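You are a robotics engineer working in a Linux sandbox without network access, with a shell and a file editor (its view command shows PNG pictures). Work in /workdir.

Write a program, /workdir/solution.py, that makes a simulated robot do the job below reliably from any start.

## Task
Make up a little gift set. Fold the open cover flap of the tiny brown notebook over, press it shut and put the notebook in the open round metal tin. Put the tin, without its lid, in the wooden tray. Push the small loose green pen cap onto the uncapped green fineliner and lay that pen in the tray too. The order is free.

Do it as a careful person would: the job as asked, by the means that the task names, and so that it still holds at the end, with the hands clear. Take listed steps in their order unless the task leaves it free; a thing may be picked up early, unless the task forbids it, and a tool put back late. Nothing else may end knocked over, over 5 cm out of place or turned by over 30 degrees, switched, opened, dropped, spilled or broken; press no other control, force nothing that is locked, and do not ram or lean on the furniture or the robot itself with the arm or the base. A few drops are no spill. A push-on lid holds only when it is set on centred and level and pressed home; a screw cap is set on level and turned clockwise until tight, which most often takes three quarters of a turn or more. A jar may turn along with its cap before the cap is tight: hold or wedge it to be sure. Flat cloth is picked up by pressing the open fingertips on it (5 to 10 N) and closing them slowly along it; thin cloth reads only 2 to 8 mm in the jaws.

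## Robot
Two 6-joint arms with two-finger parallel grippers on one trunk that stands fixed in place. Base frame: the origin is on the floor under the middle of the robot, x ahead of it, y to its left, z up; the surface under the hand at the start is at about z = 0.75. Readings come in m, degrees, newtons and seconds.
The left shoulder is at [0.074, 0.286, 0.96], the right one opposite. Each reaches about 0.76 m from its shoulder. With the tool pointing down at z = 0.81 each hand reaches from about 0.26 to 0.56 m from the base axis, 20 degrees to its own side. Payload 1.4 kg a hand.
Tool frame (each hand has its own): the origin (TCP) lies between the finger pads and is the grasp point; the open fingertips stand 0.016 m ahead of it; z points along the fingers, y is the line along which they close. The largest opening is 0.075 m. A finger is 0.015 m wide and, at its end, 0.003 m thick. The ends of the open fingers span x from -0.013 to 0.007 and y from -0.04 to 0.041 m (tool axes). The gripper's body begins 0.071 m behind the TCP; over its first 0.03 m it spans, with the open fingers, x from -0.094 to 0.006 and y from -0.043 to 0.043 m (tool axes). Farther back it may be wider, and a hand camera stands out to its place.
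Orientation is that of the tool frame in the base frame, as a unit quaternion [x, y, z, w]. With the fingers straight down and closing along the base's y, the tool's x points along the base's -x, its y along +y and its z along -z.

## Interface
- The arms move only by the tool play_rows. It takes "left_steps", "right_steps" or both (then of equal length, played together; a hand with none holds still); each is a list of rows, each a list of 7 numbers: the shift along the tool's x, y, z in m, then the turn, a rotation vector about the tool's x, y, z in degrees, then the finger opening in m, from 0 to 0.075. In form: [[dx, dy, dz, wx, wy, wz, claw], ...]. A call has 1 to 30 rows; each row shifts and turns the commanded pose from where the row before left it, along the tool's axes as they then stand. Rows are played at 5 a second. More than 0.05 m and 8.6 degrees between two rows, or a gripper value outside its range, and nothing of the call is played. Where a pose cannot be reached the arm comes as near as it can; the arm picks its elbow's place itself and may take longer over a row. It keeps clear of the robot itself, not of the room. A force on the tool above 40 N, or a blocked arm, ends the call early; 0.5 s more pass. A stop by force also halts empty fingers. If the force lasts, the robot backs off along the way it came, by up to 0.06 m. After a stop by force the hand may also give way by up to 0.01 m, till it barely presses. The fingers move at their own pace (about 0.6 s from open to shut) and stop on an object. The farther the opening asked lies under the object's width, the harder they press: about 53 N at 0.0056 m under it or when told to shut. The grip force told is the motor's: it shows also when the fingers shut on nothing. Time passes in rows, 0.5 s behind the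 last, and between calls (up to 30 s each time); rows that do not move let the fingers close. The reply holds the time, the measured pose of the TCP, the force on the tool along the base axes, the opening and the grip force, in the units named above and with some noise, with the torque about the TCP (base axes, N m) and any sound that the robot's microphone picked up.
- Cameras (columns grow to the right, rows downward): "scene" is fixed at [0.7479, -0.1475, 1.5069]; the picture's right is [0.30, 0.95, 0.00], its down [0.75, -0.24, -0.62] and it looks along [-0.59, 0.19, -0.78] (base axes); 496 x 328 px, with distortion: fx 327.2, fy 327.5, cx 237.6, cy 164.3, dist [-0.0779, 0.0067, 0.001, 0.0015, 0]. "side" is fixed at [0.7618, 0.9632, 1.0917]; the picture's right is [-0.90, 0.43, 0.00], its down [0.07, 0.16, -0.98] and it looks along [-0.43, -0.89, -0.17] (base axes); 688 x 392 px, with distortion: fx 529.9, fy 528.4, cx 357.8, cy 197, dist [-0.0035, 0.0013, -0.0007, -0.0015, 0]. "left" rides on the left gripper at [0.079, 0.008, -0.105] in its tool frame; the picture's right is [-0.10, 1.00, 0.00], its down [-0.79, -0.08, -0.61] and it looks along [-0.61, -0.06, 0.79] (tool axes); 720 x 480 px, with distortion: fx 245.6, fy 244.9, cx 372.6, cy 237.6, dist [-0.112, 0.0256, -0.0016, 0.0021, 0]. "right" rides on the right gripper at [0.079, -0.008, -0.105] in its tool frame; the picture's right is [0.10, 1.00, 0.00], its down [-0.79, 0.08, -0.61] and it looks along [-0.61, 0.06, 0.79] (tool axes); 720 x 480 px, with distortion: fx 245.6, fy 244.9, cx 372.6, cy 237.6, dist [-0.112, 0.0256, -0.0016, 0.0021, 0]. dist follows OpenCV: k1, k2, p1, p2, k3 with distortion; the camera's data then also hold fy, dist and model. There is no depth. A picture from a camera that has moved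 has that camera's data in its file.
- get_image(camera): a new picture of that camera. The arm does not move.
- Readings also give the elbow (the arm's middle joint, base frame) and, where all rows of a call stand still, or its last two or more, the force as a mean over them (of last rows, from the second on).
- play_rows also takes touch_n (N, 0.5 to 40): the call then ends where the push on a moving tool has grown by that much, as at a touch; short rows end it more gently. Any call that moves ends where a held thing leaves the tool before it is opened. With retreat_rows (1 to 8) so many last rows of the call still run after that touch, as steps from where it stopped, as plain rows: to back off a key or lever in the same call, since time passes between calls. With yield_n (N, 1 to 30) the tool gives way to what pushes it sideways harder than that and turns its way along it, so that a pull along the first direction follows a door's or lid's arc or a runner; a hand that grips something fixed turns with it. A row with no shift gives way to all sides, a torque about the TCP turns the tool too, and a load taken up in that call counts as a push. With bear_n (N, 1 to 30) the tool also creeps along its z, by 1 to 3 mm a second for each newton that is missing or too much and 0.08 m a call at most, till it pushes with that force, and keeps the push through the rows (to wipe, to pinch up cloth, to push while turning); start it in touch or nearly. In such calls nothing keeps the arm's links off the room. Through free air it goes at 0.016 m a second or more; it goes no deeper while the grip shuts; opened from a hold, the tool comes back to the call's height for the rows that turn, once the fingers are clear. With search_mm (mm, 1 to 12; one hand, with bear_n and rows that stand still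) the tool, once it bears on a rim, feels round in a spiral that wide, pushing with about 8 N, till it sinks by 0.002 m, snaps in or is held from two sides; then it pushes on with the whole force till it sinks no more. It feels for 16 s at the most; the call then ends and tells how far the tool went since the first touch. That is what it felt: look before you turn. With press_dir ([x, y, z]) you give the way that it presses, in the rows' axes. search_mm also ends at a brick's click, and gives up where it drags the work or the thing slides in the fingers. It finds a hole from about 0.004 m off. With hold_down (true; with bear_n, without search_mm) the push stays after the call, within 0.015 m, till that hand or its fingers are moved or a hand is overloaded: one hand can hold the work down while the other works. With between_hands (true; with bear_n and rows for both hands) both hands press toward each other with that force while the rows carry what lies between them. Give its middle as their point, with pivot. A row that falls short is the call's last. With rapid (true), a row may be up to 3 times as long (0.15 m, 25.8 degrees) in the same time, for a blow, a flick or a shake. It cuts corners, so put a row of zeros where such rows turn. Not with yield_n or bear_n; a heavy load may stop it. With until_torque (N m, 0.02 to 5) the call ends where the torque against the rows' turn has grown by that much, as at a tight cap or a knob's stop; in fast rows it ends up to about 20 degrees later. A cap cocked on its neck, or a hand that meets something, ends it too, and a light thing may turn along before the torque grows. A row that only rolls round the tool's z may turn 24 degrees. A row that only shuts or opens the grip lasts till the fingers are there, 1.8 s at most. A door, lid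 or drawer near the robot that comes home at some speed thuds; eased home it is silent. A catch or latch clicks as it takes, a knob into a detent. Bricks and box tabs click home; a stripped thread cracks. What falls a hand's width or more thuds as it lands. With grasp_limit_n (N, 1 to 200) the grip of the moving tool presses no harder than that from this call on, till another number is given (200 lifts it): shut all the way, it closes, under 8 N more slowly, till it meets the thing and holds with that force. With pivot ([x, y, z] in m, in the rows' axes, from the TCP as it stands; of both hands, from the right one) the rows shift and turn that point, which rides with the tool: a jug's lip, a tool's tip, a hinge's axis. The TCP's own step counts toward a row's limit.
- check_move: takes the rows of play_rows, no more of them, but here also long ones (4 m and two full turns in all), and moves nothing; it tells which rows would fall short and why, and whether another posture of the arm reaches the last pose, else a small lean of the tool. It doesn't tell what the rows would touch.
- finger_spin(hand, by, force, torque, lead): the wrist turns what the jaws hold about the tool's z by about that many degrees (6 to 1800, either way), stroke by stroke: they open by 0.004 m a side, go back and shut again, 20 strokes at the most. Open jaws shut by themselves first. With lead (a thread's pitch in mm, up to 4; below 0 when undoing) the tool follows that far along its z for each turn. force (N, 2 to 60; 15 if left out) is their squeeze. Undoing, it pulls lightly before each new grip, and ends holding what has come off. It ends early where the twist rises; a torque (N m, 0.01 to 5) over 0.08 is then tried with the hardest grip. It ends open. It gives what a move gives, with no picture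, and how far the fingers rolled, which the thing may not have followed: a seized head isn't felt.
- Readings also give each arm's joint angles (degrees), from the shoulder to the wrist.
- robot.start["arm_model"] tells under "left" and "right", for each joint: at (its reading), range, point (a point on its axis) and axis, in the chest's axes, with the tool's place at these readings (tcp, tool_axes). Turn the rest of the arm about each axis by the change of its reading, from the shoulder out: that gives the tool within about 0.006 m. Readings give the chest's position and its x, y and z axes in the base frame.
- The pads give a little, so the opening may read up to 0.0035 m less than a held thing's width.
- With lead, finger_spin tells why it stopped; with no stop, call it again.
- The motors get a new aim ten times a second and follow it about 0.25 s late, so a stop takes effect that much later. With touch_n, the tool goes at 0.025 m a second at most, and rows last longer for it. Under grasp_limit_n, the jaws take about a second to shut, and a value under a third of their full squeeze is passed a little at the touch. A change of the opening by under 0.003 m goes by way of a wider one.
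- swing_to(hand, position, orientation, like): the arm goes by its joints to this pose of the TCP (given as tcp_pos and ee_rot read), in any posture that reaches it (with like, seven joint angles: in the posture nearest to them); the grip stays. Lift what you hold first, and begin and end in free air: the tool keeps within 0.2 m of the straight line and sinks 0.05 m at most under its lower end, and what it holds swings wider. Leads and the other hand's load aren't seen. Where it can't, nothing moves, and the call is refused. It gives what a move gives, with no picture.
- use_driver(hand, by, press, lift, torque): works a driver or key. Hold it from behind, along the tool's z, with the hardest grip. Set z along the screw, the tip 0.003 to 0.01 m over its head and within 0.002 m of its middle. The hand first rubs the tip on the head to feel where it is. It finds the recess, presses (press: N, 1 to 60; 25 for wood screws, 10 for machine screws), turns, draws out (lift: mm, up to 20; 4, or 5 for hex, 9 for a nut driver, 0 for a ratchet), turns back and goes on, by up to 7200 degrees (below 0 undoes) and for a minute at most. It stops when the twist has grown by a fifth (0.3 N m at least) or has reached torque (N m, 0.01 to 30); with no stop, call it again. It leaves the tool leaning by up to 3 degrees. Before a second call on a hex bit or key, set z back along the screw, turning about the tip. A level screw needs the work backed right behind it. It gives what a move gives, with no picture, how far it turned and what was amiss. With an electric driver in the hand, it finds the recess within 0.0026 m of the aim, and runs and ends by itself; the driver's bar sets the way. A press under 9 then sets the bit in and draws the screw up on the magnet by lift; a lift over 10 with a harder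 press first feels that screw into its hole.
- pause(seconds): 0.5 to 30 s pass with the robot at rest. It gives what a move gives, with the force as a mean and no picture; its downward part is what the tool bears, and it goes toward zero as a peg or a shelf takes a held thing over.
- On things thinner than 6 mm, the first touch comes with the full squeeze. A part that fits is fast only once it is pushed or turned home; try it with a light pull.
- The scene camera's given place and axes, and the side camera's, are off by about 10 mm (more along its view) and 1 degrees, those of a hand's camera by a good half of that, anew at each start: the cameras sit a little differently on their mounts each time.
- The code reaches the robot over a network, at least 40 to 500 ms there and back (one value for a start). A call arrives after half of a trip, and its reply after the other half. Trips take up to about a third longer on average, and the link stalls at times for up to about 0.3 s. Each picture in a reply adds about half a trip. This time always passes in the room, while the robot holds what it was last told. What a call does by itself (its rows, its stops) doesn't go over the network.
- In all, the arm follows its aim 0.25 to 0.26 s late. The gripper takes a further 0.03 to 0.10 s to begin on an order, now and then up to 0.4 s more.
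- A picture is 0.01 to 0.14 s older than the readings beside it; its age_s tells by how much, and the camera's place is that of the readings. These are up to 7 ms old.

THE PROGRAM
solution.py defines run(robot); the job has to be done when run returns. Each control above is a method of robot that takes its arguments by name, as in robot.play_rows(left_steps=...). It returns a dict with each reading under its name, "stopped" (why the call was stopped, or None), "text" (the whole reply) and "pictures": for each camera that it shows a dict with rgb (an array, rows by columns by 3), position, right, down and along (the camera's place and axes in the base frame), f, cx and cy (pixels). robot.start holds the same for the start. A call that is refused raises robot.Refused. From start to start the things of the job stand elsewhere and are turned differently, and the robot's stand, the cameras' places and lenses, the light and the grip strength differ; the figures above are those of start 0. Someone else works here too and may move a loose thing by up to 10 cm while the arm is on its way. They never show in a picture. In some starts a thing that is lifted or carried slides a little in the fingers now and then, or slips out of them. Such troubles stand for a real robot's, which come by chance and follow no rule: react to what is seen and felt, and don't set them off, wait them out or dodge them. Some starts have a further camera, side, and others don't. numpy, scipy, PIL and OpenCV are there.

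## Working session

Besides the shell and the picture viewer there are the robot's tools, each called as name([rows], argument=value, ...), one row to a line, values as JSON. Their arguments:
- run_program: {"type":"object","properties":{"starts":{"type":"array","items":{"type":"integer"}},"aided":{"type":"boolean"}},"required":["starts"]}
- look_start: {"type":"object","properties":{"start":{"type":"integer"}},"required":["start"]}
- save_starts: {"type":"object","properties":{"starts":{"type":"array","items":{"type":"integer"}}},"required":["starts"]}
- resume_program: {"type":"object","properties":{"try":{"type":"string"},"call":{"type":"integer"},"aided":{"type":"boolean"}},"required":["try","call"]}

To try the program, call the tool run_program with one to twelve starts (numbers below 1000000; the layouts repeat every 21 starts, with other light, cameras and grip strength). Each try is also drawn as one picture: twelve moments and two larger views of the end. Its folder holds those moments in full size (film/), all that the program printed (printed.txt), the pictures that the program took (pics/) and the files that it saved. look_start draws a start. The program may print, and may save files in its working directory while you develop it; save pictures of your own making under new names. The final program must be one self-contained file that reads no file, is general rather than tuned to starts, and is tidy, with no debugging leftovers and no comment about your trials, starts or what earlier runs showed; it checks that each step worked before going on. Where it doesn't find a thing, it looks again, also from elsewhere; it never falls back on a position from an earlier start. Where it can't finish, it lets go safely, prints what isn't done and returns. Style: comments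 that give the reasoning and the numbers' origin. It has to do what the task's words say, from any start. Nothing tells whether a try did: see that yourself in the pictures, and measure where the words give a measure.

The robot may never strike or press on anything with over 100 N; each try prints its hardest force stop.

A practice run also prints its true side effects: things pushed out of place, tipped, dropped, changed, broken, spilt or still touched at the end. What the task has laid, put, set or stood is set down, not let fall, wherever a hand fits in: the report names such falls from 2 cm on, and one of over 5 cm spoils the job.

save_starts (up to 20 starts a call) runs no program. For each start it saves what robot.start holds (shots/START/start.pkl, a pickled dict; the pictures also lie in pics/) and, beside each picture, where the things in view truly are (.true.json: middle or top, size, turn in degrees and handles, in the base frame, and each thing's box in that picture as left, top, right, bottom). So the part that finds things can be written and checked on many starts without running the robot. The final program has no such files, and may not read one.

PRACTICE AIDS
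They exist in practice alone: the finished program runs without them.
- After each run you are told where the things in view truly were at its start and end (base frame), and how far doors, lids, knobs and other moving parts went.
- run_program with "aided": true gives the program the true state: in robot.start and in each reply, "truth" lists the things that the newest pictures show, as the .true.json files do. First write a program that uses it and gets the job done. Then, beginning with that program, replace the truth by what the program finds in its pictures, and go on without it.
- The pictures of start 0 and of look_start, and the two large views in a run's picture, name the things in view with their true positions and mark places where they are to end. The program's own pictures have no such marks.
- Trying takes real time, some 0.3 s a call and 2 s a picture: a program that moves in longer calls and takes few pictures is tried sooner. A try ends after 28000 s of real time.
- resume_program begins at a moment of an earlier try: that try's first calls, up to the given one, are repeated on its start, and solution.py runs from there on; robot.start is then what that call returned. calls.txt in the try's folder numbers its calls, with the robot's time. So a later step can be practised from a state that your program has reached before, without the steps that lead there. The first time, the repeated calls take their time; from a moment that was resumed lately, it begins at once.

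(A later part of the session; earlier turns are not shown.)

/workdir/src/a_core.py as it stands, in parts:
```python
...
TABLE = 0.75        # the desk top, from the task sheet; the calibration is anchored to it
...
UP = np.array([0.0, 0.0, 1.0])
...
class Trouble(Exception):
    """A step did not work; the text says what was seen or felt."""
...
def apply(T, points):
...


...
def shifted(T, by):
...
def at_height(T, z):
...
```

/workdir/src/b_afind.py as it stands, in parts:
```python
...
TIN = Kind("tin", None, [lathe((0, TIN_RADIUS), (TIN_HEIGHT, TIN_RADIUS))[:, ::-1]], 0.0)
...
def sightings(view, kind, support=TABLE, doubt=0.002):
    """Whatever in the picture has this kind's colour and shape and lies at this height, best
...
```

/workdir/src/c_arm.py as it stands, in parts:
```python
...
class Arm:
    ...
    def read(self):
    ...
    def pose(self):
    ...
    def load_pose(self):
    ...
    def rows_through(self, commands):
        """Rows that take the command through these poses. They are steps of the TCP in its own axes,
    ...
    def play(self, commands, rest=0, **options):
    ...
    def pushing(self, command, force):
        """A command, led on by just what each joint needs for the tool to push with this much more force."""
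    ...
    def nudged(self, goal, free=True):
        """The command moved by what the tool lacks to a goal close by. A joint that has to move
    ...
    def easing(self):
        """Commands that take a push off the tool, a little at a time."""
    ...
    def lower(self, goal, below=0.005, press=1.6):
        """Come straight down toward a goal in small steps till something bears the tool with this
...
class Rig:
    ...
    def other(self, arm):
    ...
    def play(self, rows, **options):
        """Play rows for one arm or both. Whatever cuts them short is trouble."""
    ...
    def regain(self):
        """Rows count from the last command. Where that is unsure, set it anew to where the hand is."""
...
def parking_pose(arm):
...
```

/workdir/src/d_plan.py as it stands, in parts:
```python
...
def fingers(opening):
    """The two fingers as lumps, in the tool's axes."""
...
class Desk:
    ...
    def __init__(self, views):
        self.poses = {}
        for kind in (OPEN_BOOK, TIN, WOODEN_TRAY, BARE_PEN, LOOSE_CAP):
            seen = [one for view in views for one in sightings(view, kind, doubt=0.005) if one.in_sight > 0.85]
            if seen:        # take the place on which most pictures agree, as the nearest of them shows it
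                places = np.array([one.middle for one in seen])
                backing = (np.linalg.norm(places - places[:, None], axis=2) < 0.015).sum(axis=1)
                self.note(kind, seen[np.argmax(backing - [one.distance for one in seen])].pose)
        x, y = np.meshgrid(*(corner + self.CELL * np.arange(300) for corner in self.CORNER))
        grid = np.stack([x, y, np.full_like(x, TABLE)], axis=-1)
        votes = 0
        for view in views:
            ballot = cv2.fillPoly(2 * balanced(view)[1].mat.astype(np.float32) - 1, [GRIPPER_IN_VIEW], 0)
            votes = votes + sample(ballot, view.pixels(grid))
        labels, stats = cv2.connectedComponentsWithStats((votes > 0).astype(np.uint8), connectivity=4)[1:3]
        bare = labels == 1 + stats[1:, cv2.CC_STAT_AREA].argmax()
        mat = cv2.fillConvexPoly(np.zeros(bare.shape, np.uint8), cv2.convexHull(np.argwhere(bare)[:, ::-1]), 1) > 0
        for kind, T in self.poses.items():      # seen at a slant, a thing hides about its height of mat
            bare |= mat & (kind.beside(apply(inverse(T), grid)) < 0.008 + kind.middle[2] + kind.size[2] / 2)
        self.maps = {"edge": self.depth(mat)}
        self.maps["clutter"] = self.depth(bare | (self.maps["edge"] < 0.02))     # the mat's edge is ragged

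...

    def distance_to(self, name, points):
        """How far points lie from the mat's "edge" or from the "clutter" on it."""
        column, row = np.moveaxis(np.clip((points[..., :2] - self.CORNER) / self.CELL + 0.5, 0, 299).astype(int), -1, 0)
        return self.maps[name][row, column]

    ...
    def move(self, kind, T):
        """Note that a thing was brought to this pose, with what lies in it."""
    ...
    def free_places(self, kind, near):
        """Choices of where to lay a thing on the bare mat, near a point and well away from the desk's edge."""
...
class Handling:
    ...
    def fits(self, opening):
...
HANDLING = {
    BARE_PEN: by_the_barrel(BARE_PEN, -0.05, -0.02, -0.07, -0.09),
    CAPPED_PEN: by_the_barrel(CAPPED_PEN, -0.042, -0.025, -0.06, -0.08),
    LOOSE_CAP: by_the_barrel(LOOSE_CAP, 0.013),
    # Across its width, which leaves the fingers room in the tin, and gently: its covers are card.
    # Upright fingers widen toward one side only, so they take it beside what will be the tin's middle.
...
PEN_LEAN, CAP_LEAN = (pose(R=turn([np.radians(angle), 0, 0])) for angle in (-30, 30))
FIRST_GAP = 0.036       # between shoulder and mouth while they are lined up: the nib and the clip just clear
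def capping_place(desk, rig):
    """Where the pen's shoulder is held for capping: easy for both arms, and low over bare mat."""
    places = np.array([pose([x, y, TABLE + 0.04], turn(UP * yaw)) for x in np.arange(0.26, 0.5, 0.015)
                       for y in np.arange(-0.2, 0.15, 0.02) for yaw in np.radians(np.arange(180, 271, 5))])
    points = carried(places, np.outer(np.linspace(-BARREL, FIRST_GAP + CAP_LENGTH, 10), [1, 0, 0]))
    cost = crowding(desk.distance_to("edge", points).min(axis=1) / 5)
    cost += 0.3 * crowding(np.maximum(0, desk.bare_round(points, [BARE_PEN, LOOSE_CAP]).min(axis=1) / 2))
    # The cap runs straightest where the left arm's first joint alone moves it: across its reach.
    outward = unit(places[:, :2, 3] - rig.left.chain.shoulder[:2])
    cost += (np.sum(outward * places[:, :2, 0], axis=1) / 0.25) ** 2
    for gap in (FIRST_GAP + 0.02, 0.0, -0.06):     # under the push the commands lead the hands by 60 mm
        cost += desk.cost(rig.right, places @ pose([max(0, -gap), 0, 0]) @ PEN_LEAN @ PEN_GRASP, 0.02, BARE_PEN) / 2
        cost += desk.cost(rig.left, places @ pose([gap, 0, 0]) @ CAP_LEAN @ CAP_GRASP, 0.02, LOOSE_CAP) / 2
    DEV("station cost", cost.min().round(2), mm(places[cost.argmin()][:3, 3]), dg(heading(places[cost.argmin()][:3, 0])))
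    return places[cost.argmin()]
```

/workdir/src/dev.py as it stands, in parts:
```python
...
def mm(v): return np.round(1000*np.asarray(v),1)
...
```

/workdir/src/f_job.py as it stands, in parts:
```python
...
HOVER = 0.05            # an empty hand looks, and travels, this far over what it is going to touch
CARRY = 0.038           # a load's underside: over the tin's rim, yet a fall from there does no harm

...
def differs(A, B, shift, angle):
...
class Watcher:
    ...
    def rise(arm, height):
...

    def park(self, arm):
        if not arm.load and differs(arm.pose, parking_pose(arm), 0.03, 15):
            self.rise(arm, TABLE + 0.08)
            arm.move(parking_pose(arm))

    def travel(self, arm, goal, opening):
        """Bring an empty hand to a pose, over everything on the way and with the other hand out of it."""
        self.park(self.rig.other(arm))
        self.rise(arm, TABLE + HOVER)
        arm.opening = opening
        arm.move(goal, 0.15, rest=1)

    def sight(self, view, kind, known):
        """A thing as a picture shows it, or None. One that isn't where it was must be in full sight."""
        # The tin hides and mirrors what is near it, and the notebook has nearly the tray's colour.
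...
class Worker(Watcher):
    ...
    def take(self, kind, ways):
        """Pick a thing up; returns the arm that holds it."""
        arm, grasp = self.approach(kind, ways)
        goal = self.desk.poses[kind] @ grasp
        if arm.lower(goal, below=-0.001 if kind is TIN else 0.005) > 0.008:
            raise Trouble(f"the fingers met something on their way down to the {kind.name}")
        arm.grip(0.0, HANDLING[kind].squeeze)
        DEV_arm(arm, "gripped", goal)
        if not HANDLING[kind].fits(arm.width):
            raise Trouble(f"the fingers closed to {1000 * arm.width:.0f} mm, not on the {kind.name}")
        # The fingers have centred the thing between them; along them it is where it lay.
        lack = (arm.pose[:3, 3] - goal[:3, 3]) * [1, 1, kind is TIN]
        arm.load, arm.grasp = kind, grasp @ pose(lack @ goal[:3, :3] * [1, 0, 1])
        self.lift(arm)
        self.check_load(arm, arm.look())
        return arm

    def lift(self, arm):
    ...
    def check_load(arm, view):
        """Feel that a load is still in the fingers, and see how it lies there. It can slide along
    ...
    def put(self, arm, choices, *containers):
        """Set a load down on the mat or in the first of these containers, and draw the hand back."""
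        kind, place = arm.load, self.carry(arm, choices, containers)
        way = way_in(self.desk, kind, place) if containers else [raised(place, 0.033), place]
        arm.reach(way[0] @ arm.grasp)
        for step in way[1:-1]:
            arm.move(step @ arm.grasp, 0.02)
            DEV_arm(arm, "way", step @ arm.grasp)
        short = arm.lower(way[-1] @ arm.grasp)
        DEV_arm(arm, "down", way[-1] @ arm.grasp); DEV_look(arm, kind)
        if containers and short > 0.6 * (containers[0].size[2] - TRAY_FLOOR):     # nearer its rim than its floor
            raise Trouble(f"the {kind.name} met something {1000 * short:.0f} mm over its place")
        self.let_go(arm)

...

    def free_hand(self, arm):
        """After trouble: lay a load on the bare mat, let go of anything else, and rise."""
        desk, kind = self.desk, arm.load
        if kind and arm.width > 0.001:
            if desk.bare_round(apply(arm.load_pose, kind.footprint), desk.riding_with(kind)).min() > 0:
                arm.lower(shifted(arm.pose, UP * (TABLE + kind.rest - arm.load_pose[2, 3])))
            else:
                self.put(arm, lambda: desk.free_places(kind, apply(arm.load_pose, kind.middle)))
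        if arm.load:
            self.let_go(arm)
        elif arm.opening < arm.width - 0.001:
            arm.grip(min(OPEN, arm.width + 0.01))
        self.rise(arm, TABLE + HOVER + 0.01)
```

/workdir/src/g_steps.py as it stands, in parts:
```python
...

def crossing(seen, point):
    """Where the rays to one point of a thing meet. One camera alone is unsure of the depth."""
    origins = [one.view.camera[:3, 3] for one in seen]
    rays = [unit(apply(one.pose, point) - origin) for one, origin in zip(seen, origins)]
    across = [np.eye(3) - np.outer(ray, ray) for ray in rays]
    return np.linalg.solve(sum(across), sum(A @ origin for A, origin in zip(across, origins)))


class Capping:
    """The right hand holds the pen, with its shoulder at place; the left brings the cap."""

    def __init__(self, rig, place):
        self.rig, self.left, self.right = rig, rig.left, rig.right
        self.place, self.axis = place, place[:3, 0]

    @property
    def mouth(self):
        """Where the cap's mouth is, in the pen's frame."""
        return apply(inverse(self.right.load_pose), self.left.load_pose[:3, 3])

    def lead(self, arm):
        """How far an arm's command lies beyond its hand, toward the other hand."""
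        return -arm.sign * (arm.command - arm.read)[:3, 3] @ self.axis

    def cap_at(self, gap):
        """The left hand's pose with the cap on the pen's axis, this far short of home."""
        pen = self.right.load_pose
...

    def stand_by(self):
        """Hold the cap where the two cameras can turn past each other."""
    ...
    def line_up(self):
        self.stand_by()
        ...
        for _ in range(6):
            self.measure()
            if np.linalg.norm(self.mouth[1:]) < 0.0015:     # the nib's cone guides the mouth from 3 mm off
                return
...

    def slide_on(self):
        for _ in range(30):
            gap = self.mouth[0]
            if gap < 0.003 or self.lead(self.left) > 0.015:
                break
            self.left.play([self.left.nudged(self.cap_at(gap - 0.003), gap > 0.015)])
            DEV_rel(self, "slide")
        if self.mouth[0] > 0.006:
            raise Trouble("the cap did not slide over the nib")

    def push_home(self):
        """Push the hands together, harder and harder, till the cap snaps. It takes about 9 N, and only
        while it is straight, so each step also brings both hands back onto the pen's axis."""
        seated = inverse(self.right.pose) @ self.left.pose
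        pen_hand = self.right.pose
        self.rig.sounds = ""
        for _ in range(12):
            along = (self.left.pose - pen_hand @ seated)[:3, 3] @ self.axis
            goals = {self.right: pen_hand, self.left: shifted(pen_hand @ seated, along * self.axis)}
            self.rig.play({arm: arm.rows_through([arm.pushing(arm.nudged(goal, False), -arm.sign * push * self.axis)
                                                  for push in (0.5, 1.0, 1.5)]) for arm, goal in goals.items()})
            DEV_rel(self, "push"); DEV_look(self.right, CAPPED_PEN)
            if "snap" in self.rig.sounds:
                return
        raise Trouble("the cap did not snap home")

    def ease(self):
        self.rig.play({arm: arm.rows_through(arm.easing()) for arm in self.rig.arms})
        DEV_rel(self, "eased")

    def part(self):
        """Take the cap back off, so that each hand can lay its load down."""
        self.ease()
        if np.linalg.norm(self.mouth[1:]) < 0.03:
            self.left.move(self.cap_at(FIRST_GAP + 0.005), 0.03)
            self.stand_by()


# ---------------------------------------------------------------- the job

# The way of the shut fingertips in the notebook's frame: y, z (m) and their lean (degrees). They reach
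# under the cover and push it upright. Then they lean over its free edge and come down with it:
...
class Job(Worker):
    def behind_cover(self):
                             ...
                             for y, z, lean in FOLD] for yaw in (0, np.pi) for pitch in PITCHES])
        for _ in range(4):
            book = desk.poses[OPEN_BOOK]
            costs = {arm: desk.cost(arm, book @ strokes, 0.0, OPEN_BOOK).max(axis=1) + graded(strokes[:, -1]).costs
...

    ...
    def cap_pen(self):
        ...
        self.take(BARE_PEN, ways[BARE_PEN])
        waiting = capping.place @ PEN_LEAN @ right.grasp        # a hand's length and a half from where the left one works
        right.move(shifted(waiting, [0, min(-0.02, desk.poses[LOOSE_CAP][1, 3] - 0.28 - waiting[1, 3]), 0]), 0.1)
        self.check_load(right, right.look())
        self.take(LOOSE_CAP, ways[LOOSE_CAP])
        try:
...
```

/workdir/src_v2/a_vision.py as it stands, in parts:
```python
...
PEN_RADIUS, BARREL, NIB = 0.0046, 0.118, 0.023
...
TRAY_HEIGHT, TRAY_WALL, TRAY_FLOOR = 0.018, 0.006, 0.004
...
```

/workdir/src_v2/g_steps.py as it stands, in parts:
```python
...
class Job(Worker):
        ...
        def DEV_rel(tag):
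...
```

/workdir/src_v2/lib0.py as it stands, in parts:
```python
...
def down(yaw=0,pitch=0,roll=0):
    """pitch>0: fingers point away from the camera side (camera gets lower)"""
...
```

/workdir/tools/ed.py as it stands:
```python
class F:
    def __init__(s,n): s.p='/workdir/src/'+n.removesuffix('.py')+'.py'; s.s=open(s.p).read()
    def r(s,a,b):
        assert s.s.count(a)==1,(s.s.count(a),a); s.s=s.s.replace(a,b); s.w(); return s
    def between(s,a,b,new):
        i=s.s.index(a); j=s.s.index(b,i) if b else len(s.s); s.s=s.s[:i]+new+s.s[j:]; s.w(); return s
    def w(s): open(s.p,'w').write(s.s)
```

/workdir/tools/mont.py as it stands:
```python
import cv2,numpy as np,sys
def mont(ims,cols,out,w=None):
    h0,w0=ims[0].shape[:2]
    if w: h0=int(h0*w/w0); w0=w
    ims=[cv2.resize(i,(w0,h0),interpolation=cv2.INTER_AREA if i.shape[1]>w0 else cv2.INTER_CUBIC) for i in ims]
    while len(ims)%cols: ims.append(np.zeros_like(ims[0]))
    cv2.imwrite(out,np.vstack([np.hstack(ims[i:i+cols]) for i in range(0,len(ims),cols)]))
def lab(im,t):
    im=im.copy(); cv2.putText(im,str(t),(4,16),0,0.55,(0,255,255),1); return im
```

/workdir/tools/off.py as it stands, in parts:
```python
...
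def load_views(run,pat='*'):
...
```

resume_program(try="021_start5", call=84, aided=true)

```text
start 5: the program ran to its end; ended at 196 s after 43 calls; force stops 0; side effects: fineliner green is still touched; fineliner green/cap is still touched; picture: runs/025_start5/film.png
truly, at the start (base frame, m): tiny notebook cover middle [0.42, -0.163, 0.764], turned to 131.4 degrees (shut 0.0, open 180.0); tiny notebook middle [0.42, -0.134, 0.753], turned -90.0 degrees; round tin middle [0.387, -0.011, 0.764], turned -135.0 degrees; wooden display tray middle [0.559, -0.02, 0.759], turned 80.0 degrees; fineliner pen middle [0.319, 0.08, 0.755], turned -90.0 degrees; pen cap middle [0.391, 0.141, 0.756], turned -45.0 degrees; eighth tiny notebook leaf middle [0.42, -0.134, 0.756], turned to 0.0 degrees (shut 0.0, open 180.0); tiny notebook charm middle [0.451, -0.156, 0.755], turned to 0.0 degrees (shut -70.0, open 70.0); thirteenth tiny sketchbook leaf middle [0.605, -0.41, 0.769], turned to 111.0 degrees (shut 0.0, open 180.0); tiny sketchbook cover middle [0.605, -0.415, 0.766], turned to 126.2 degrees (shut 0.0, open 180.0); twelfth tiny sketchbook leaf middle [0.605, -0.387, 0.759], turned to 6.8 degrees (shut 0.0, open 180.0); tiny sketchbook middle [0.605, -0.386, 0.753], turned -89.0 degrees; art brush middle [0.68, 0.15, 0.755], turned -90.0 degrees; cobalt gel pen middle [0.629, -0.457, 0.757], turned 151.0 degrees; gel pen middle [0.632, -0.495, 0.757], turned 138.0 degrees; drawing card middle [0.565, -0.7, 0.75], turned -86.0 degrees
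truly, at the end (base frame, m): tiny notebook cover middle [0.42, -0.163, 0.764], turned to 131.4 degrees (shut 0.0, open 180.0); tiny notebook middle [0.42, -0.134, 0.753], turned -90.0 degrees; round tin middle [0.392, -0.061, 0.764], turned -167.0 degrees; wooden display tray middle [0.559, -0.02, 0.759], turned 80.0 degrees; fineliner pen middle [0.419, -0.078, 0.786], turned -52.0 degrees; pen cap middle [0.373, -0.11, 0.784], turned -54.0 degrees; eighth tiny notebook leaf middle [0.42, -0.134, 0.756], turned to 0.0 degrees (shut 0.0, open 180.0); seventh tiny notebook leaf middle [0.42, -0.134, 0.755], turned to 0.0 degrees (shut 0.0, open 180.0); sixth tiny notebook leaf middle [0.42, -0.134, 0.755], turned to 0.0 degrees (shut 0.0, open 180.0); fifth tiny notebook leaf middle [0.42, -0.134, 0.754], turned to 0.0 degrees (shut 0.0, open 180.0); fourth tiny notebook leaf middle [0.42, -0.134, 0.754], turned to 0.0 degrees (shut 0.0, open 180.0); third tiny notebook leaf middle [0.42, -0.134, 0.753], turned to 0.0 degrees (shut 0.0, open 180.0); second tiny notebook leaf middle [0.42, -0.134, 0.753], turned to 0.0 degrees (shut 0.0, open 180.0); first tiny notebook leaf middle [0.42, -0.134, 0.752], turned to 0.0 degrees (shut 0.0, open 180.0); tiny notebook charm middle [0.451, -0.156, 0.755], turned to 0.0 degrees (shut -70.0, open 70.0); pen cap middle [0.625, -0.256, 0.756], turned -123.0 degrees
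truly, parts that move: tiny notebook cover turns from 0 (shut) to 180 (open) degrees: 131.4 at the start, 131.4 to 131.4 on the way, 131.4 at the end; eighth tiny notebook leaf turns from 0 (shut) to 180 (open) degrees: 0 at the start, 0 to 0 on the way, 0 at the end; tiny notebook charm turns from -70 (shut) to 70 (open) degrees: 0 at the start, 0 to 0 on the way, 0 at the end; thirteenth tiny sketchbook leaf turns from 0 (shut) to 180 (open) degrees: 111 at the start, 111 to 111 on the way, 111 at the end; tiny sketchbook cover turns from 0 (shut) to 180 (open) degrees: 126.2 at the start, 126.2 to 126.2 on the way, 126.2 at the end; twelfth tiny sketchbook leaf turns from 0 (shut) to 180 (open) degrees: 6.8 at the start, 6.8 to 6.8 on the way, 6.8 at the end; seventh tiny notebook leaf turns from 0 (shut) to 180 (open) degrees: 0 at the start, 0 to 0 on the way, 0 at the end; sixth tiny notebook leaf turns from 0 (shut) to 180 (open) degrees: 0 at the start, 0 to 0 on the way, 0 at the end
```

```bash
cd /workdir && grep -v slide runs/025*/log.txt | cut -c1-170
```

```text
[-0.  -0.1  0.  -0.1  0.  -0.1]
[ 0.  -0.  -0.  -0.1  0.   0. ]
   TRUE pen [419 -78 787] y-52.0 t93 f0.777 cap [ 373 -112  785] y-54.0 t94 f0.777
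[111] eased [ 4.2 -0.6  0.2] [-0.4  0.8] F 0.0 -2.6 lead [-2.  1.  0.] [ 1. -0.  0.]
[112] push [2.6 0.1 0.5] [-0.3  0.7] F 1.5 -6.6 lead [-11.  -0.   1.] [10. -1. -0.]
   TRUE pen [418 -78 786] y-52.0 t93 f0.776 cap [ 371 -111  784] y-54.0 t94 f0.776
[114] push [1.3 0.4 0. ] [-0.2  0.3] F 2.7 -1.3 lead [-19.  -3.   2.] [19. -2. -2.]
   TRUE pen [419 -78 788] y-52.0 t93 f0.778 cap [ 373 -111  785] y-54.0 t94 f0.777
[116] push [ 1.6  0.3 -0.2] [-0.1  0.3] F 5.4 -3.6 lead [-28.  -5.   2.] [29. -4. -2.]
   TRUE pen [419 -78 788] y-52.0 t93 f0.777 cap [ 373 -111  785] y-54.0 t94 f0.777
[118] push [ 0.2 -0.  -0.1] [ 0.1 -0. ] F 7.0 0.9 lead [-36.  -7.   4.] [38. -5. -2.]
   TRUE pen [419 -78 787] y-52.0 t93 f0.777 cap [ 373 -110  784] y-54.0 t94 f0.777
[120] push [-0.7  0.7 -0.1] [0.1 0.1] F 7.6 -7.9 lead [-44.  -9.   6.] [47. -6. -2.]
   TRUE pen [420 -77 787] y-52.0 t93 f0.777 cap [ 373 -110  784] y-54.0 t94 f0.777
[122] push [-1.6  0.  -0.2] [0.2 0.1] F 9.4 -7.2 lead [-53. -12.   7.] [55. -6. -0.]
   TRUE pen [420 -77 787] y-52.0 t93 f0.777 cap [ 373 -110  784] y-54.0 t94 f0.777
   call 124 play_rows t 194.0 {'heard': 'snap'}
[124] push [-3.4 -0.5 -0.3] [0.3 0.2] F 10.3 -7.4 lead [-60. -14.   9.] [64. -8.  1.]
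   TRUE pen [420 -77 787] y-52.0 t93 f0.777 cap [ 375 -110  784] y-54.0 t94 f0.777
[126] eased [ 0.7 -0.1 -0.4] [-0.5  1.5] F -1.0 5.8 lead [-6.  0.  1.] [1. 1. 0.]
   TRUE pen [419 -78 786] y-52.0 t93 f0.776 cap [ 373 -110  784] y-54.0 t93 f0.776
```

```bash
cd /workdir && cat tools/off.py; cat > /tmp/t.py <<'EOF'
exec(open('/workdir/tools/off.py').read())
V=load_views('021_start5'); V.sort(key=lambda v:int(v.name.split('_')[0]))
for v in V:
    n=int(v.name.split('_')[0])
    if 38<n<90:
        s=sightings(v,TIN,doubt=0.005)
        print(v.name,mm(v.tool[:3,3]),[(mm(o.middle),round(o.in_sight,2)) for o in s][:1])
EOF
python /tmp/t.py
```

```text
import sys,glob,os
sys.path.insert(0,'/workdir/tools')
from mont import *
for f in sorted(glob.glob('/workdir/src/[a-y]_*.py'))+['/workdir/src/dev.py']:
    exec(compile(open(f).read(),f,'exec'))
def R_(run): return glob.glob(f'/workdir/runs/{run}*')[0]
def load_survey(run,ck='calib'):
    rig,_=DEV_restore(None,f'{R_(run)}/ck_{ck}.pkl')
    V=[unview(d) for d in pickle.load(open(glob.glob(f'{R_(run)}/*_survey.pkl')[0],'rb'))]
    for v in V:
        a=rig.left if v.side=='left' else rig.right; v.correct(a.errors,a.mount)
    return rig,V
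def load_views(run,pat='*'):
    out=[]
    for f in sorted(glob.glob(f'{R_(run)}/{pat}.pkl')):
        if '_view_' in f:
            v=unview(pickle.load(open(f,'rb'))); v.name=os.path.basename(f)[:-4].replace('_view',''); out.append(v)
    return out
def topview(v,c,half,res,z):
    x,y=np.meshgrid(c[0]+np.arange(half[0],-half[0],-res),c[1]+np.arange(half[1],-half[1],-res),indexing='ij')
    return sample(v.rgb,v.pixels(np.stack([x,y,0*x+z],-1)))[:,:,::-1].copy()
def old(run,rig):
    out=[]
    for f in sorted(glob.glob(f'/workdir/runs/{run}/v*.pkl')):
        d=pickle.load(open(f,'rb'))
        if d['cam']=='scene': continue
        rig.reading=d['r']; a=getattr(rig,d['cam']); a.note_swing(); out.append(View(d['pic'],a))
    return out
def R_(run):
    return '/workdir/runs/'+run if os.path.isdir('/workdir/runs/'+run) else glob.glob(f'/workdir/runs/{run}*')[0]
040_right_ [362.5  61.4 893.1] [(array([383.7,  -5.1, 756.5]), np.float64(0.62))]
042_right_ [399.7  40.2 937.8] [(array([384.8,   5. , 760.9]), np.float64(1.0))]
045_right_ [526.5 -36.3 849.7] []
047_right_ [313.1  72.8 854. ] []
050_left_ [401.1 133.5 852.3] [(array([382.8, -21. , 763.6]), np.float64(1.0))]
053_right_ [307.5  73.5 799.2] []
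055_right_ [308.2  73.4 772. ] []
063_right_ [310.   72.6 785.4] []
065_right_ [ 396.9 -144.   786. ] []
067_left_ [383.5 127.1 799.2] [(array([386.3, -71.5, 763. ]), np.float64(1.0))]
069_left_ [383.1 127.1 770.5] [(array([386.3, -70.8, 763.4]), np.float64(1.0))]
078_left_ [383.7 127.9 787.5] [(array([386.4, -67.8, 765.6]), np.float64(1.0))]
083_left_ [ 321.4 -153.3  782.8] [(array([386.1, -69. , 762.5]), np.float64(0.43))]
084_right_ [399.3 -94.9 785.3] []
```

```bash
cd /workdir && cat > /tmp/p.py <<'EOF'
exec(open('/workdir/tools/ed.py').read())
f=F('g_steps.py')
f.between('''    def slide_on(self''','''

# ---------------------------------------------------------------- the job''','''    def slide_on(self):
        """Feed the cap over the nib in small steps. Till the nib is inside, it waits while it is off the axis."""
        for _ in range(45):
            gap = self.mouth[0]
            if gap < 0.004 or self.lead > 0.015:        # 2.5 N: more than it takes to slide
                break
            step = 0.003 * (gap < NIB - 0.003 or np.linalg.norm(self.mouth[1:]) < ON_AXIS)
            self.left.play([self.left.nudged(self.cap_at(gap - step), gap > 0.015)])
            DEV_rel(self, "slide")
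        if self.mouth[0] > 0.008:
            raise Trouble("the cap did not slide over the nib")

    def press(self, step, done):
        """Push the hands together, by so many newtons more each time, till done() holds; tells whether it does.
        The cap only snaps home while it is straight, so each step also brings both back onto the axis."""
        pen_hand, cap_hand = self.right.pose, self.left.pose
        for _ in range(12):
            along = (self.left.pose - cap_hand - self.right.pose + pen_hand)[:3, 3] @ self.axis
            goals = {self.right: pen_hand, self.left: shifted(cap_hand, along * self.axis)}
            self.rig.play({arm: arm.rows_through([arm.pushing(arm.nudged(goal, False), -arm.sign * share * step * self.axis)
                                                  for share in (1 / 3, 2 / 3, 1)]) for arm, goal in goals.items()})
            DEV_rel(self, "push")
            if done():
                break
        finished = done()
        self.ease()
        return finished

    def push_home(self):
        self.rig.sounds = ""
        if not self.press(1.5, lambda: "snap" in self.rig.sounds):      # it takes about 10 N
            raise Trouble("the cap did not snap home")

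    def ease(self):
        self.rig.play({arm: arm.rows_through(arm.easing()) for arm in self.rig.arms})
        DEV_rel(self, "eased")

    def part(self):
        """Take the cap back off, so that each hand can lay its load down."""
        self.rig.regain()
        self.ease()
        if np.linalg.norm(self.mouth[1:]) < 0.03:
            if self.mouth[0] < NIB:
                self.press(-1.0, lambda: self.mouth[0] > NIB)
            self.left.move(self.cap_at(FIRST_GAP + 0.005), 0.03)
            self.stand_by()
''')
f.between('''    def lead(self, arm)''','''    def cap_at''','''    @property
    def lead(self):
        """How far the left hand's command lies beyond it, toward the pen."""
        return (self.left.read - self.left.command)[:3, 3] @ self.axis

''')
f.r('''< 0.0015:     # the nib's cone guides the mouth from 3 mm off''','''< ON_AXIS:''')
f.r('''def crossing(seen''','''ON_AXIS = 0.0015        # near enough: the nib's cone guides the mouth from twice as far off


def crossing(seen''')
f=F('f_job.py')
f.r("CARRY = 0.038           # a load's underside: over the tin's rim, yet a fall from there does no harm",
    "CARRY = 0.046           # a load's underside: 15 mm over the rim of the tin in the tray, for the arm's sag")
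f.r('''        if containers and short > 0.6 * (containers[0].size[2] - TRAY_FLOOR):     # nearer its rim than its floor
''','''        if short > 0.6 * (containers[0].size[2] - TRAY_FLOOR if containers else TRAY_HEIGHT):     # on a rim
            if not containers:
                self.desk.note_clutter(apply(place, kind.footprint))
''')
f.between('''        if kind and arm.width > 0.001:''','''        if arm.load:''','''        if kind and arm.width > 0.001:
            self.put(arm, lambda: desk.free_places(kind, apply(arm.load_pose, kind.middle)))
''')
f=F('d_plan.py')
f.r('''        x, y = np.meshgrid(*(corner + self.CELL * np.arange(300) for corner in self.CORNER))
        grid = np.stack''','''        x, y = np.meshgrid(*(corner + self.CELL * np.arange(300) for corner in self.CORNER))
        self.grid = grid = np.stack''')
f.r('''    def distance_to(self''','''    def note_clutter(self, points):
        """Keep away from these points from now on."""
        away = np.linalg.norm(self.grid[:, :, None, :2] - points[:, :2], axis=-1).min(axis=-1)
        self.maps["clutter"] = np.minimum(self.maps["clutter"], away)

    def distance_to(self''')
EOF
python /tmp/p.py && tools/b.sh e9 && cat src/b_afind.py
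```

```text
# ---------------------------------------------------------------- finding things

class Kind:
    """What a thing looks like: its colour, its shape, and how high its frame lies over the desk.
    For a shape that can open, also how far it is expected to be open, and by how much that may vary.
    For one with a clip, how far that may lie rolled to a side."""

    def __init__(self, name, colour, shape, rest, angle=0.0, leeway=0.0, roll=0.0):
        self.name, self.colour, self.shape, self.rest = name, colour, shape, rest
        self.angle, self.leeway, self.roll = angle, leeway, roll
        points = np.vstack(placed(shape, np.eye(4), angle))
        self.middle, self.size = (points.min(axis=0) + points.max(axis=0)) / 2, np.ptp(points, axis=0)

    def beside(self, points):
        """How far points in its own frame lie outside its footprint (below zero: inside)."""
        if self is TIN:
            return np.linalg.norm(points[..., :2], axis=-1) - TIN_RADIUS
        beyond = np.abs(points[..., :2] - self.middle[:2]) - self.size[:2] / 2
        return np.linalg.norm(np.maximum(beyond, 0), axis=-1) + np.minimum(beyond.max(axis=-1), 0)

    @property
    def footprint(self):
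        """Points round its edge, in its own frame."""
        ring = np.array([level(angle) for angle in np.radians(np.arange(0, 360, 15))])
        if self is not TIN:
            ring /= np.abs(ring).max(axis=1, keepdims=True)
        return (self.middle + ring * self.size / 2) * [1, 1, 0]


BARE_PEN = Kind("pen", "green", PEN, PEN_RADIUS)
LOOSE_CAP = Kind("cap", "green", CAP, CAP_RADIUS, roll=0.7)
CAPPED_PEN = Kind("capped pen", "green", capped_shape, CAP_RADIUS, 0.0, 0.003, roll=0.7)
OPEN_BOOK = Kind("open notebook", "notebook", book_shape, 0.0, np.radians(130), 0.3)
SHUT_BOOK = Kind("shut notebook", "brown", book_shape, 0.0, 0.0, 0.05)
WOODEN_TRAY = Kind("tray", "wood", TRAY, 0.0)
TIN = Kind("tin", None, [lathe((0, TIN_RADIUS), (TIN_HEIGHT, TIN_RADIUS))[:, ::-1]], 0.0)


class Sighting:
    """A thing as one picture shows it. The score (0 to 1) tells how well its shape fits."""

    def __init__(self, kind, view, T, score, in_sight, angle=0.0, outline=None):
        self.kind, self.view, self.pose, self.angle, self.outline = kind, view, T, angle, outline
        self.score, self.in_sight = score, in_sight

    @property
    def middle(self):
        return apply(self.pose, self.kind.middle)

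    @property
    def distance(self):
        return np.linalg.norm(self.middle - self.view.camera[:3, 3])


def within_reach(point):
    return 0.1 < point[0] < 0.8 and abs(point[1]) < 0.55


def sightings(view, kind, support=TABLE, doubt=0.002):
    """Whatever in the picture has this kind's colour and shape and lies at this height, best
    first. doubt (m) is how far the camera's height may be off."""
    if kind is TIN:
        return tin_sightings(view, support, doubt)
    found, height = [], support + kind.rest
    for patch in blobs(view, kind.colour):
        flat = view.on_plane(patch[::1 + len(patch) // 300], height + kind.middle[2])
        centre, sides, slant = cv2.minAreaRect(flat[:, :2].astype(np.float32))
        if not (within_reach(centre) and 0.55 < max(sides) / kind.size[:2].max() < 1.7):
            continue
        yaw = np.radians(slant + 90 * (sides[1] > sides[0]))
        yaws = [yaw, yaw + np.pi] if kind.colour == "green" else [yaw]
        if kind is OPEN_BOOK:       # the white page lies across the spine from the brown cover
            white = view.colours.white[patch[:, 1], patch[:, 0]][::1 + len(patch) // 300]
            if not 0.05 < white.mean() < 0.9:
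                continue
            yaws = [heading(flat[white].mean(axis=0) - flat[~white].mean(axis=0)) - np.pi / 2]
        outline, tries = Outline(view, patch, kind.colour), []
        for yaw in yaws:
            R = turn(UP * yaw)
            guess = pose([*(centre - (R @ kind.middle)[:2]), height], R)
            tries.append(fit(kind.shape, guess, [outline], [0.02, 0.02, doubt / 3, kind.roll, 0, 0.3],
                             kind.angle, kind.leeway))
        T, angle, _ = min(tries, key=lambda one: one[2])
        score, in_sight = outline.agreement(placed(kind.shape, T, angle))
        if score > 0.75 and in_sight > 0.6 and abs(T[2, 3] - height) < 0.004 + 2 * doubt:
            found.append(Sighting(kind, view, T, score, in_sight, angle, outline))
    return sorted(found, key=lambda seen: -seen.score)


def track(view, kind, guess, spread):
    """A thing that is about where it is expected, though fingers may cut it in two; else None."""
    expected = silhouette(view, placed(kind.shape, guess, kind.angle))[0]
    expected = cv2.dilate(expected.astype(np.uint8), np.ones((21, 21)))
    patches = [patch for patch in blobs(view, kind.colour, 12) if expected[patch[:, 1], patch[:, 0]].mean() > 0.3]
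    if not patches:
        return None
    outline = Outline(view, np.vstack(patches), kind.colour)
    T, angle, _ = fit(kind.shape, guess, [outline], spread, kind.angle, kind.leeway)
    score, in_sight = outline.agreement(placed(kind.shape, T, angle))
    DEV_fit(view, kind, T, angle, outline, score, in_sight)
    return Sighting(kind, view, T, score, in_sight, angle, outline) if score > 0.7 else None


def page_beside(seen):
    """Whether white paper lies beside what looks like the shut notebook: then it is the open cover."""
    strips = np.array([[(x, side * y, BOOK_TOP) for x in (-0.012, 0, 0.012) for y in (0.026, 0.031, 0.036)] for side in (-1, 1)])
    values = sample(balanced(seen.view)[0], seen.view.pixels(apply(seen.pose, strips)))
    return Colours(values).white.mean(axis=1).max() > 0.5


class Rim:
    """Finds the tin. It mirrors what is round it and has no steady colour, but its rolled rim is a
    bright line, and a border in tint: less blue than the mat and less red than the tray."""

    SPOKES = np.array([level(angle) for angle in np.radians(np.arange(0, 360, 5))])

    def __init__(self, view):
        self.view = view
        values = cv2.GaussianBlur(balanced(view)[0], (0, 0), 0.7) + 0.05
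        self.layers = np.dstack([np.log(values[..., 0] + values[..., 1]), np.log(values[..., 2] / values[..., 0]),
                                 ~view.covered]).astype(np.float32)

    def suspects(self, support):
        """Poses at which the picture, laid flat at the rim's height, has a circle of its size."""
        cell = 0.002
        x, y = np.meshgrid(np.arange(0.06, 0.8, cell), np.arange(-0.55, 0.55, cell))
        grid = np.stack([x, y, np.full_like(x, support)], axis=-1)
        flat = cv2.GaussianBlur(sample(self.layers, self.view.pixels(grid + UP * TIN_HEIGHT)), (0, 0), 0.7)
        down, right = np.gradient(flat[..., :2], axis=(0, 1))
        edges = np.mean((right + 1j * down) ** 2 / (right ** 2 + down ** 2 + 0.04 ** 2), axis=2)    # either sign counts
        offsets = cell * (np.arange(-24, 25) + 1j * np.arange(-24, 25)[:, None])
        ring = np.exp(-0.5 * ((np.abs(offsets) - TIN_RADIUS) / cell) ** 2)
        votes = fftconvolve(edges * flat[..., 2], ring / ring.sum() * np.exp(-2j * np.angle(offsets)), "same").real
        for _ in range(3):
            peak = np.unravel_index(votes.argmax(), votes.shape)
            if votes[peak] > 0.15:
                yield pose(grid[peak])
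            votes[np.linalg.norm(grid - grid[peak], axis=2) < 0.012] = 0

    def scores(self, poses):
        """How much of a rim shows at each pose (0 to 1), and what share of it is in sight."""
        pixel = np.linalg.norm(poses[0, :3, 3] - self.view.camera[:3, 3]) / self.view.matrix[0, 0]
        radii = TIN_RADIUS - 0.0005 + (0.001 + 2 * pixel) * np.array([-1, 0, 1])      # the rim is 2 mm wide
        points = np.vstack(radii[:, None, None] * self.SPOKES) + UP * TIN_HEIGHT
        found = sample(self.layers, self.view.pixels(carried(poses, points))).reshape(len(poses), 3, -1, 3)
        light, tint, shown = found.transpose(3, 1, 0, 2)
        line = np.tanh(np.maximum(0, light[1] - 0.7 * light[::2].max(axis=0) - 0.3 * light[::2].min(axis=0)) / 0.3)
        border = np.tanh(np.abs(tint[2] - tint[1]) / 0.25)
        shown = shown.min(axis=0) > 0.99
        return np.sum(shown * (line + border) / 2, axis=1) / np.maximum(shown.sum(axis=1), 30), shown.mean(axis=1)

    def settle(self, guess, moves):
        """The best pose near a guess, searched on ever finer grids. Each move is a shift and a turn
        in the tin's own axes, as far as it may go either way; the score pays a little for each."""
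        steps = np.stack(np.meshgrid(*[np.linspace(-1, 1, 9)] * len(moves)), axis=-1).reshape(-1, len(moves))
        best = np.zeros(len(moves))
        for scale in (1, 0.3, 0.1):
            shares = best + scale * steps
            changes = shares @ moves
            poses = np.tile(np.eye(4), (len(shares), 1, 1))
            poses[:, :3, 3], poses[:, :3, :3] = changes[:, :3] + UP * TIN_HEIGHT, turn(changes[:, 3:])
            poses = guess @ poses @ pose(-UP * TIN_HEIGHT)
            scores, in_sight = self.scores(poses)
            pick = np.argmax(scores - 0.03 * np.sum(shares ** 2, axis=1))
            best = shares[pick]
        return Sighting(TIN, self.view, poses[pick], scores[pick], in_sight[pick])


def tin_sightings(view, support, doubt):
    rim, found = Rim(view), []
    for guess in rim.suspects(support):
        ray = apply(guess, UP * TIN_HEIGHT) - view.camera[:3, 3]
        seen = rim.settle(guess, np.c_[[[0.005, 0, 0], [0, 0.005, 0], doubt * ray / ray[2]], np.zeros((3, 3))])
        floor = Colours(sample(view.values, view.pixels(apply(seen.pose, 0.7 * TIN_RADIUS * Rim.SPOKES + UP * TIN_HEIGHT))))
        if seen.score > 0.5 and (floor.mat | floor.green).mean() < 0.2:
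            found.append(seen)
    return sorted(found, key=lambda seen: -seen.score)
```

```bash
cd /workdir && cat > /tmp/p.py <<'EOF'
exec(open('/workdir/tools/ed.py').read())
f=F('f_job.py')
f.between('''    def park(self, arm)''','''    def travel(self''','''    def park(self, arm):
        if differs(arm.pose, parking_pose(arm), 0.03, 15):
            self.rise(arm, TABLE + 0.08)
            arm.move(parking_pose(arm))

    def make_way(self, arm, point):
        """Take a hand away from where the other is going to work. A load goes no farther than need be:
        with its camera each hand reaches 0.1 m round its fingers."""
        if not arm.load:
            self.park(arm)
        elif arm.sign * (arm.pose[1, 3] - point[1]) < 0.26:
            arm.move(shifted(arm.pose, [0, point[1] + 0.28 * arm.sign - arm.pose[1, 3], 0]), 0.1)

''')
f.r('''        self.park(self.rig.other(arm))
        self.rise(arm, TABLE + HOVER)''','''        self.make_way(self.rig.other(arm), goal[:3, 3])
        self.rise(arm, TABLE + HOVER)''')
f.r('''        self.park(self.rig.other(arm))
        for _ in range(4):
            places''','''        for _ in range(4):
            places''')
f.r('''            self.lift(arm)
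            arm.move(at_height(place''','''            self.make_way(self.rig.other(arm), place[:3, 3])
            self.lift(arm)
            arm.move(at_height(place''')
f.between('''    def free_hand(self''','''        if arm.load:''','''    def free_hand(self, arm, choosy):
        """After trouble: set a load down, on the bare mat or else just where it is, let go and rise."""
        desk, kind = self.desk, arm.load
        if kind and choosy and HANDLING[kind].fits(arm.width):
            self.put(arm, lambda: desk.free_places(kind, apply(arm.load_pose, kind.middle)))
        elif kind and arm.width > 0.001:
            arm.lower(shifted(arm.pose, UP * (TABLE + kind.rest - arm.load_pose[2, 3])))
''')
f=F('g_steps.py')
f.between('''        waiting = capping.place''','''        self.check_load(right''','''        right.move(capping.place @ PEN_LEAN @ right.grasp, 0.1)
''')
f.r('''            for _ in range(3):
                try:
                    self.rig.regain()
                    self.free_hand(arm)''','''            for choosy in (True, True, True, False, False):
                try:
                    self.rig.regain()
                    self.free_hand(arm, choosy)''')
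f=F('d_plan.py')
f.r("pose([x, y, TABLE + 0.04], turn","pose([x, y, TABLE + 0.048], turn")
EOF
python /tmp/p.py && tools/b.sh e9; cat tools/lg.sh
```

```text
#!/bin/bash
# lg.sh run [grep -v pattern]
d=$(ls -d /workdir/runs/$1* | tail -1)
grep -Ev "${2:-xxxxx}" $d/log.txt | sed -E 's/np.float64//g; s/array//g; s/ +/ /g; s/\[ /[/g; s/ \]/]/g' | cut -c1-${3:-200}
```

run_program(starts=[5,2], aided=true)

```text
start 5: the program ran to its end; ended at 605 s after 505 calls; force stops 0; side effects: none; picture: runs/026_start5/film.png
truly, at the start (base frame, m): tiny notebook cover middle [0.42, -0.163, 0.764], turned to 131.4 degrees (shut 0.0, open 180.0); tiny notebook middle [0.42, -0.134, 0.753], turned -90.0 degrees; round tin middle [0.387, -0.011, 0.764], turned -135.0 degrees; wooden display tray middle [0.559, -0.02, 0.759], turned 80.0 degrees; fineliner pen middle [0.319, 0.08, 0.755], turned -90.0 degrees; pen cap middle [0.391, 0.141, 0.756], turned -45.0 degrees; eighth tiny notebook leaf middle [0.42, -0.134, 0.756], turned to 0.0 degrees (shut 0.0, open 180.0); tiny notebook charm middle [0.451, -0.156, 0.755], turned to 0.0 degrees (shut -70.0, open 70.0); thirteenth tiny sketchbook leaf middle [0.605, -0.41, 0.769], turned to 111.0 degrees (shut 0.0, open 180.0); tiny sketchbook cover middle [0.605, -0.415, 0.766], turned to 126.2 degrees (shut 0.0, open 180.0); twelfth tiny sketchbook leaf middle [0.605, -0.387, 0.759], turned to 6.8 degrees (shut 0.0, open 180.0); tiny sketchbook middle [0.605, -0.386, 0.753], turned -89.0 degrees; art brush middle [0.68, 0.15, 0.755], turned -90.0 degrees; cobalt gel pen middle [0.629, -0.457, 0.757], turned 151.0 degrees; gel pen middle [0.632, -0.495, 0.757], turned 138.0 degrees; drawing card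 middle [0.565, -0.7, 0.75], turned -86.0 degrees
truly, at the end (base frame, m): tiny notebook cover middle [0.568, -0.076, 0.767], turned to 0.0 degrees (shut 0.0, open 180.0); tiny notebook middle [0.568, -0.076, 0.763], turned -173.0 degrees; round tin middle [0.564, -0.081, 0.768], turned 39.0 degrees; wooden display tray middle [0.564, -0.024, 0.759], turned 80.0 degrees; fineliner pen middle [0.536, -0.011, 0.76], turned -18.0 degrees; thirteenth tiny sketchbook leaf middle [0.605, -0.41, 0.769], turned to 111.0 degrees (shut 0.0, open 180.0); fourteenth tiny sketchbook leaf middle [0.605, -0.412, 0.768], turned to 114.0 degrees (shut 0.0, open 180.0); tiny sketchbook cover middle [0.605, -0.415, 0.766], turned to 126.2 degrees (shut 0.0, open 180.0); twelfth tiny sketchbook leaf middle [0.605, -0.387, 0.759], turned to 6.8 degrees (shut 0.0, open 180.0); tiny sketchbook middle [0.605, -0.386, 0.753], turned -89.0 degrees; cobalt pen button middle [0.596, -0.518, 0.755], slid to -0.0 (shut 0.0, open 0.006); coral pen button middle [0.587, -0.547, 0.755], slid to -0.0 (shut 0.0, open 0.006); cobalt gel pen middle [0.629, -0.457, 0.757], turned 151.0 degrees; pen cap middle [0.633, -0.316, 0.756], turned -150.0 degrees; fineliner pen middle [0.634, -0.297, 0.755], turned 45.0 degrees; pen cap middle [0.628, -0.275, 0.756], turned -134.0 degrees
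truly, parts that move: tiny notebook cover turns from 0 (shut) to 180 (open) degrees: 131.4 at the start, -0 to 131.4 on the way, 0 at the end; eighth tiny notebook leaf turns from 0 (shut) to 180 (open) degrees: 0 at the start, 0 to 0 on the way, -0 at the end; tiny notebook charm turns from -70 (shut) to 70 (open) degrees: 0 at the start, -70 to 0.5 on the way, -39.8 at the end; thirteenth tiny sketchbook leaf turns from 0 (shut) to 180 (open) degrees: 111 at the start, 111 to 111 on the way, 111 at the end; tiny sketchbook cover turns from 0 (shut) to 180 (open) degrees: 126.2 at the start, 126.2 to 126.2 on the way, 126.2 at the end; twelfth tiny sketchbook leaf turns from 0 (shut) to 180 (open) degrees: 6.8 at the start, 6.8 to 6.8 on the way, 6.8 at the end; eleventh tiny sketchbook leaf turns from 0 (shut) to 180 (open) degrees: 4.7 at the start, 4.7 to 4.7 on the way, 4.7 at the end; tenth tiny sketchbook leaf turns from 0 (shut) to 180 (open) degrees: 3.2 at the start, 3.2 to 3.2 on the way, 3.2 at the end
Setback: the tray is not where it was.
Setback: the tray is not where it was.
Setback: the tray is not where it was.
Setback: the tray is not where it was.
Setback: the capped pen met something 8 mm over its place.
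Done: the shut notebook in the tin, in the tray.
Done: the capped pen in the tray.

start 2: the program ran to its end; ended at 354 s after 262 calls; force stops 0; side effects: none; picture: runs/026_start2/film.png
truly, at the start (base frame, m): tiny notebook cover middle [0.37, -0.263, 0.764], turned to 131.4 degrees (shut 0.0, open 180.0); tiny notebook middle [0.37, -0.234, 0.753], turned -90.0 degrees; round tin middle [0.334, -0.103, 0.764], turned -141.0 degrees; wooden display tray middle [0.504, -0.04, 0.759], turned -88.0 degrees; fineliner pen middle [0.269, -0.02, 0.755], turned -90.0 degrees; pen cap middle [0.341, 0.041, 0.756], turned -45.0 degrees; eighth tiny notebook leaf middle [0.37, -0.234, 0.756], turned to 0.0 degrees (shut 0.0, open 180.0); tiny notebook charm middle [0.401, -0.256, 0.755], turned to 0.0 degrees (shut -70.0, open 70.0); pen cap middle [0.575, -0.356, 0.756], turned -123.0 degrees; pen cap middle [0.578, -0.375, 0.756], turned -134.0 degrees; fineliner pen middle [0.584, -0.397, 0.755], turned 45.0 degrees; pen cap middle [0.583, -0.416, 0.756], turned -150.0 degrees; twelfth tiny sketchbook leaf middle [0.555, -0.487, 0.759], turned to 6.8 degrees (shut 0.0, open 180.0); tiny sketchbook middle [0.555, -0.486, 0.753], turned -89.0 degrees; thirteenth tiny sketchbook leaf middle [0.555, -0.51, 0.769], turned to 111.0 degrees (shut 0.0, open 180.0); art brush middle [0.63, 0.05, 0.755], turned -90.0 degrees
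truly, at the end (base frame, m): tiny notebook cover middle [0.519, -0.09, 0.766], turned to -0.0 degrees (shut 0.0, open 180.0); tiny notebook middle [0.519, -0.09, 0.762], turned -161.0 degrees; round tin middle [0.518, -0.093, 0.768], turned 150.0 degrees; wooden display tray middle [0.504, -0.039, 0.759], turned -87.0 degrees; fineliner pen middle [0.509, -0.021, 0.76], turned -31.0 degrees; twelfth tiny sketchbook leaf middle [0.555, -0.487, 0.759], turned to 6.8 degrees (shut 0.0, open 180.0); eleventh tiny sketchbook leaf middle [0.554, -0.487, 0.758], turned to 4.7 degrees (shut 0.0, open 180.0); tenth tiny sketchbook leaf middle [0.555, -0.487, 0.757], turned to 3.2 degrees (shut 0.0, open 180.0); thirteenth tiny sketchbook leaf middle [0.555, -0.51, 0.769], turned to 111.0 degrees (shut 0.0, open 180.0); ninth tiny sketchbook leaf middle [0.555, -0.486, 0.757], turned to 2.2 degrees (shut 0.0, open 180.0); eighth tiny sketchbook leaf middle [0.554, -0.486, 0.756], turned to 1.2 degrees (shut 0.0, open 180.0); sixth tiny sketchbook leaf middle [0.554, -0.486, 0.755], turned to 0.2 degrees (shut 0.0, open 180.0); tiny sketchbook cover middle [0.555, -0.515, 0.766], turned to 126.2 degrees (shut 0.0, open 180.0); tiny sketchbook middle [0.555, -0.486, 0.753], turned -89.0 degrees; pen cap middle [0.575, -0.356, 0.756], turned -123.0 degrees; pen cap middle [0.578, -0.375, 0.756], turned -134.0 degrees
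truly, parts that move: tiny notebook cover turns from 0 (shut) to 180 (open) degrees: 131.4 at the start, -0 to 131.4 on the way, -0 at the end; eighth tiny notebook leaf turns from 0 (shut) to 180 (open) degrees: 0 at the start, 0 to 0.1 on the way, -0 at the end; tiny notebook charm turns from -70 (shut) to 70 (open) degrees: 0 at the start, -70 to 70 on the way, 67 at the end; twelfth tiny sketchbook leaf turns from 0 (shut) to 180 (open) degrees: 6.8 at the start, 6.8 to 6.8 on the way, 6.8 at the end; thirteenth tiny sketchbook leaf turns from 0 (shut) to 180 (open) degrees: 111 at the start, 111 to 111 on the way, 111 at the end; tiny sketchbook cover turns from 0 (shut) to 180 (open) degrees: 126.2 at the start, 126.2 to 126.2 on the way, 126.2 at the end; fifth tiny notebook leaf turns from 0 (shut) to 180 (open) degrees: 0 at the start, 0 to 0.1 on the way, -0 at the end; eleventh tiny sketchbook leaf turns from 0 (shut) to 180 (open) degrees: 4.7 at the start, 4.7 to 4.7 on the way, 4.7 at the end
Done: the shut notebook in the tin, in the tray.
Done: the capped pen in the tray.
```

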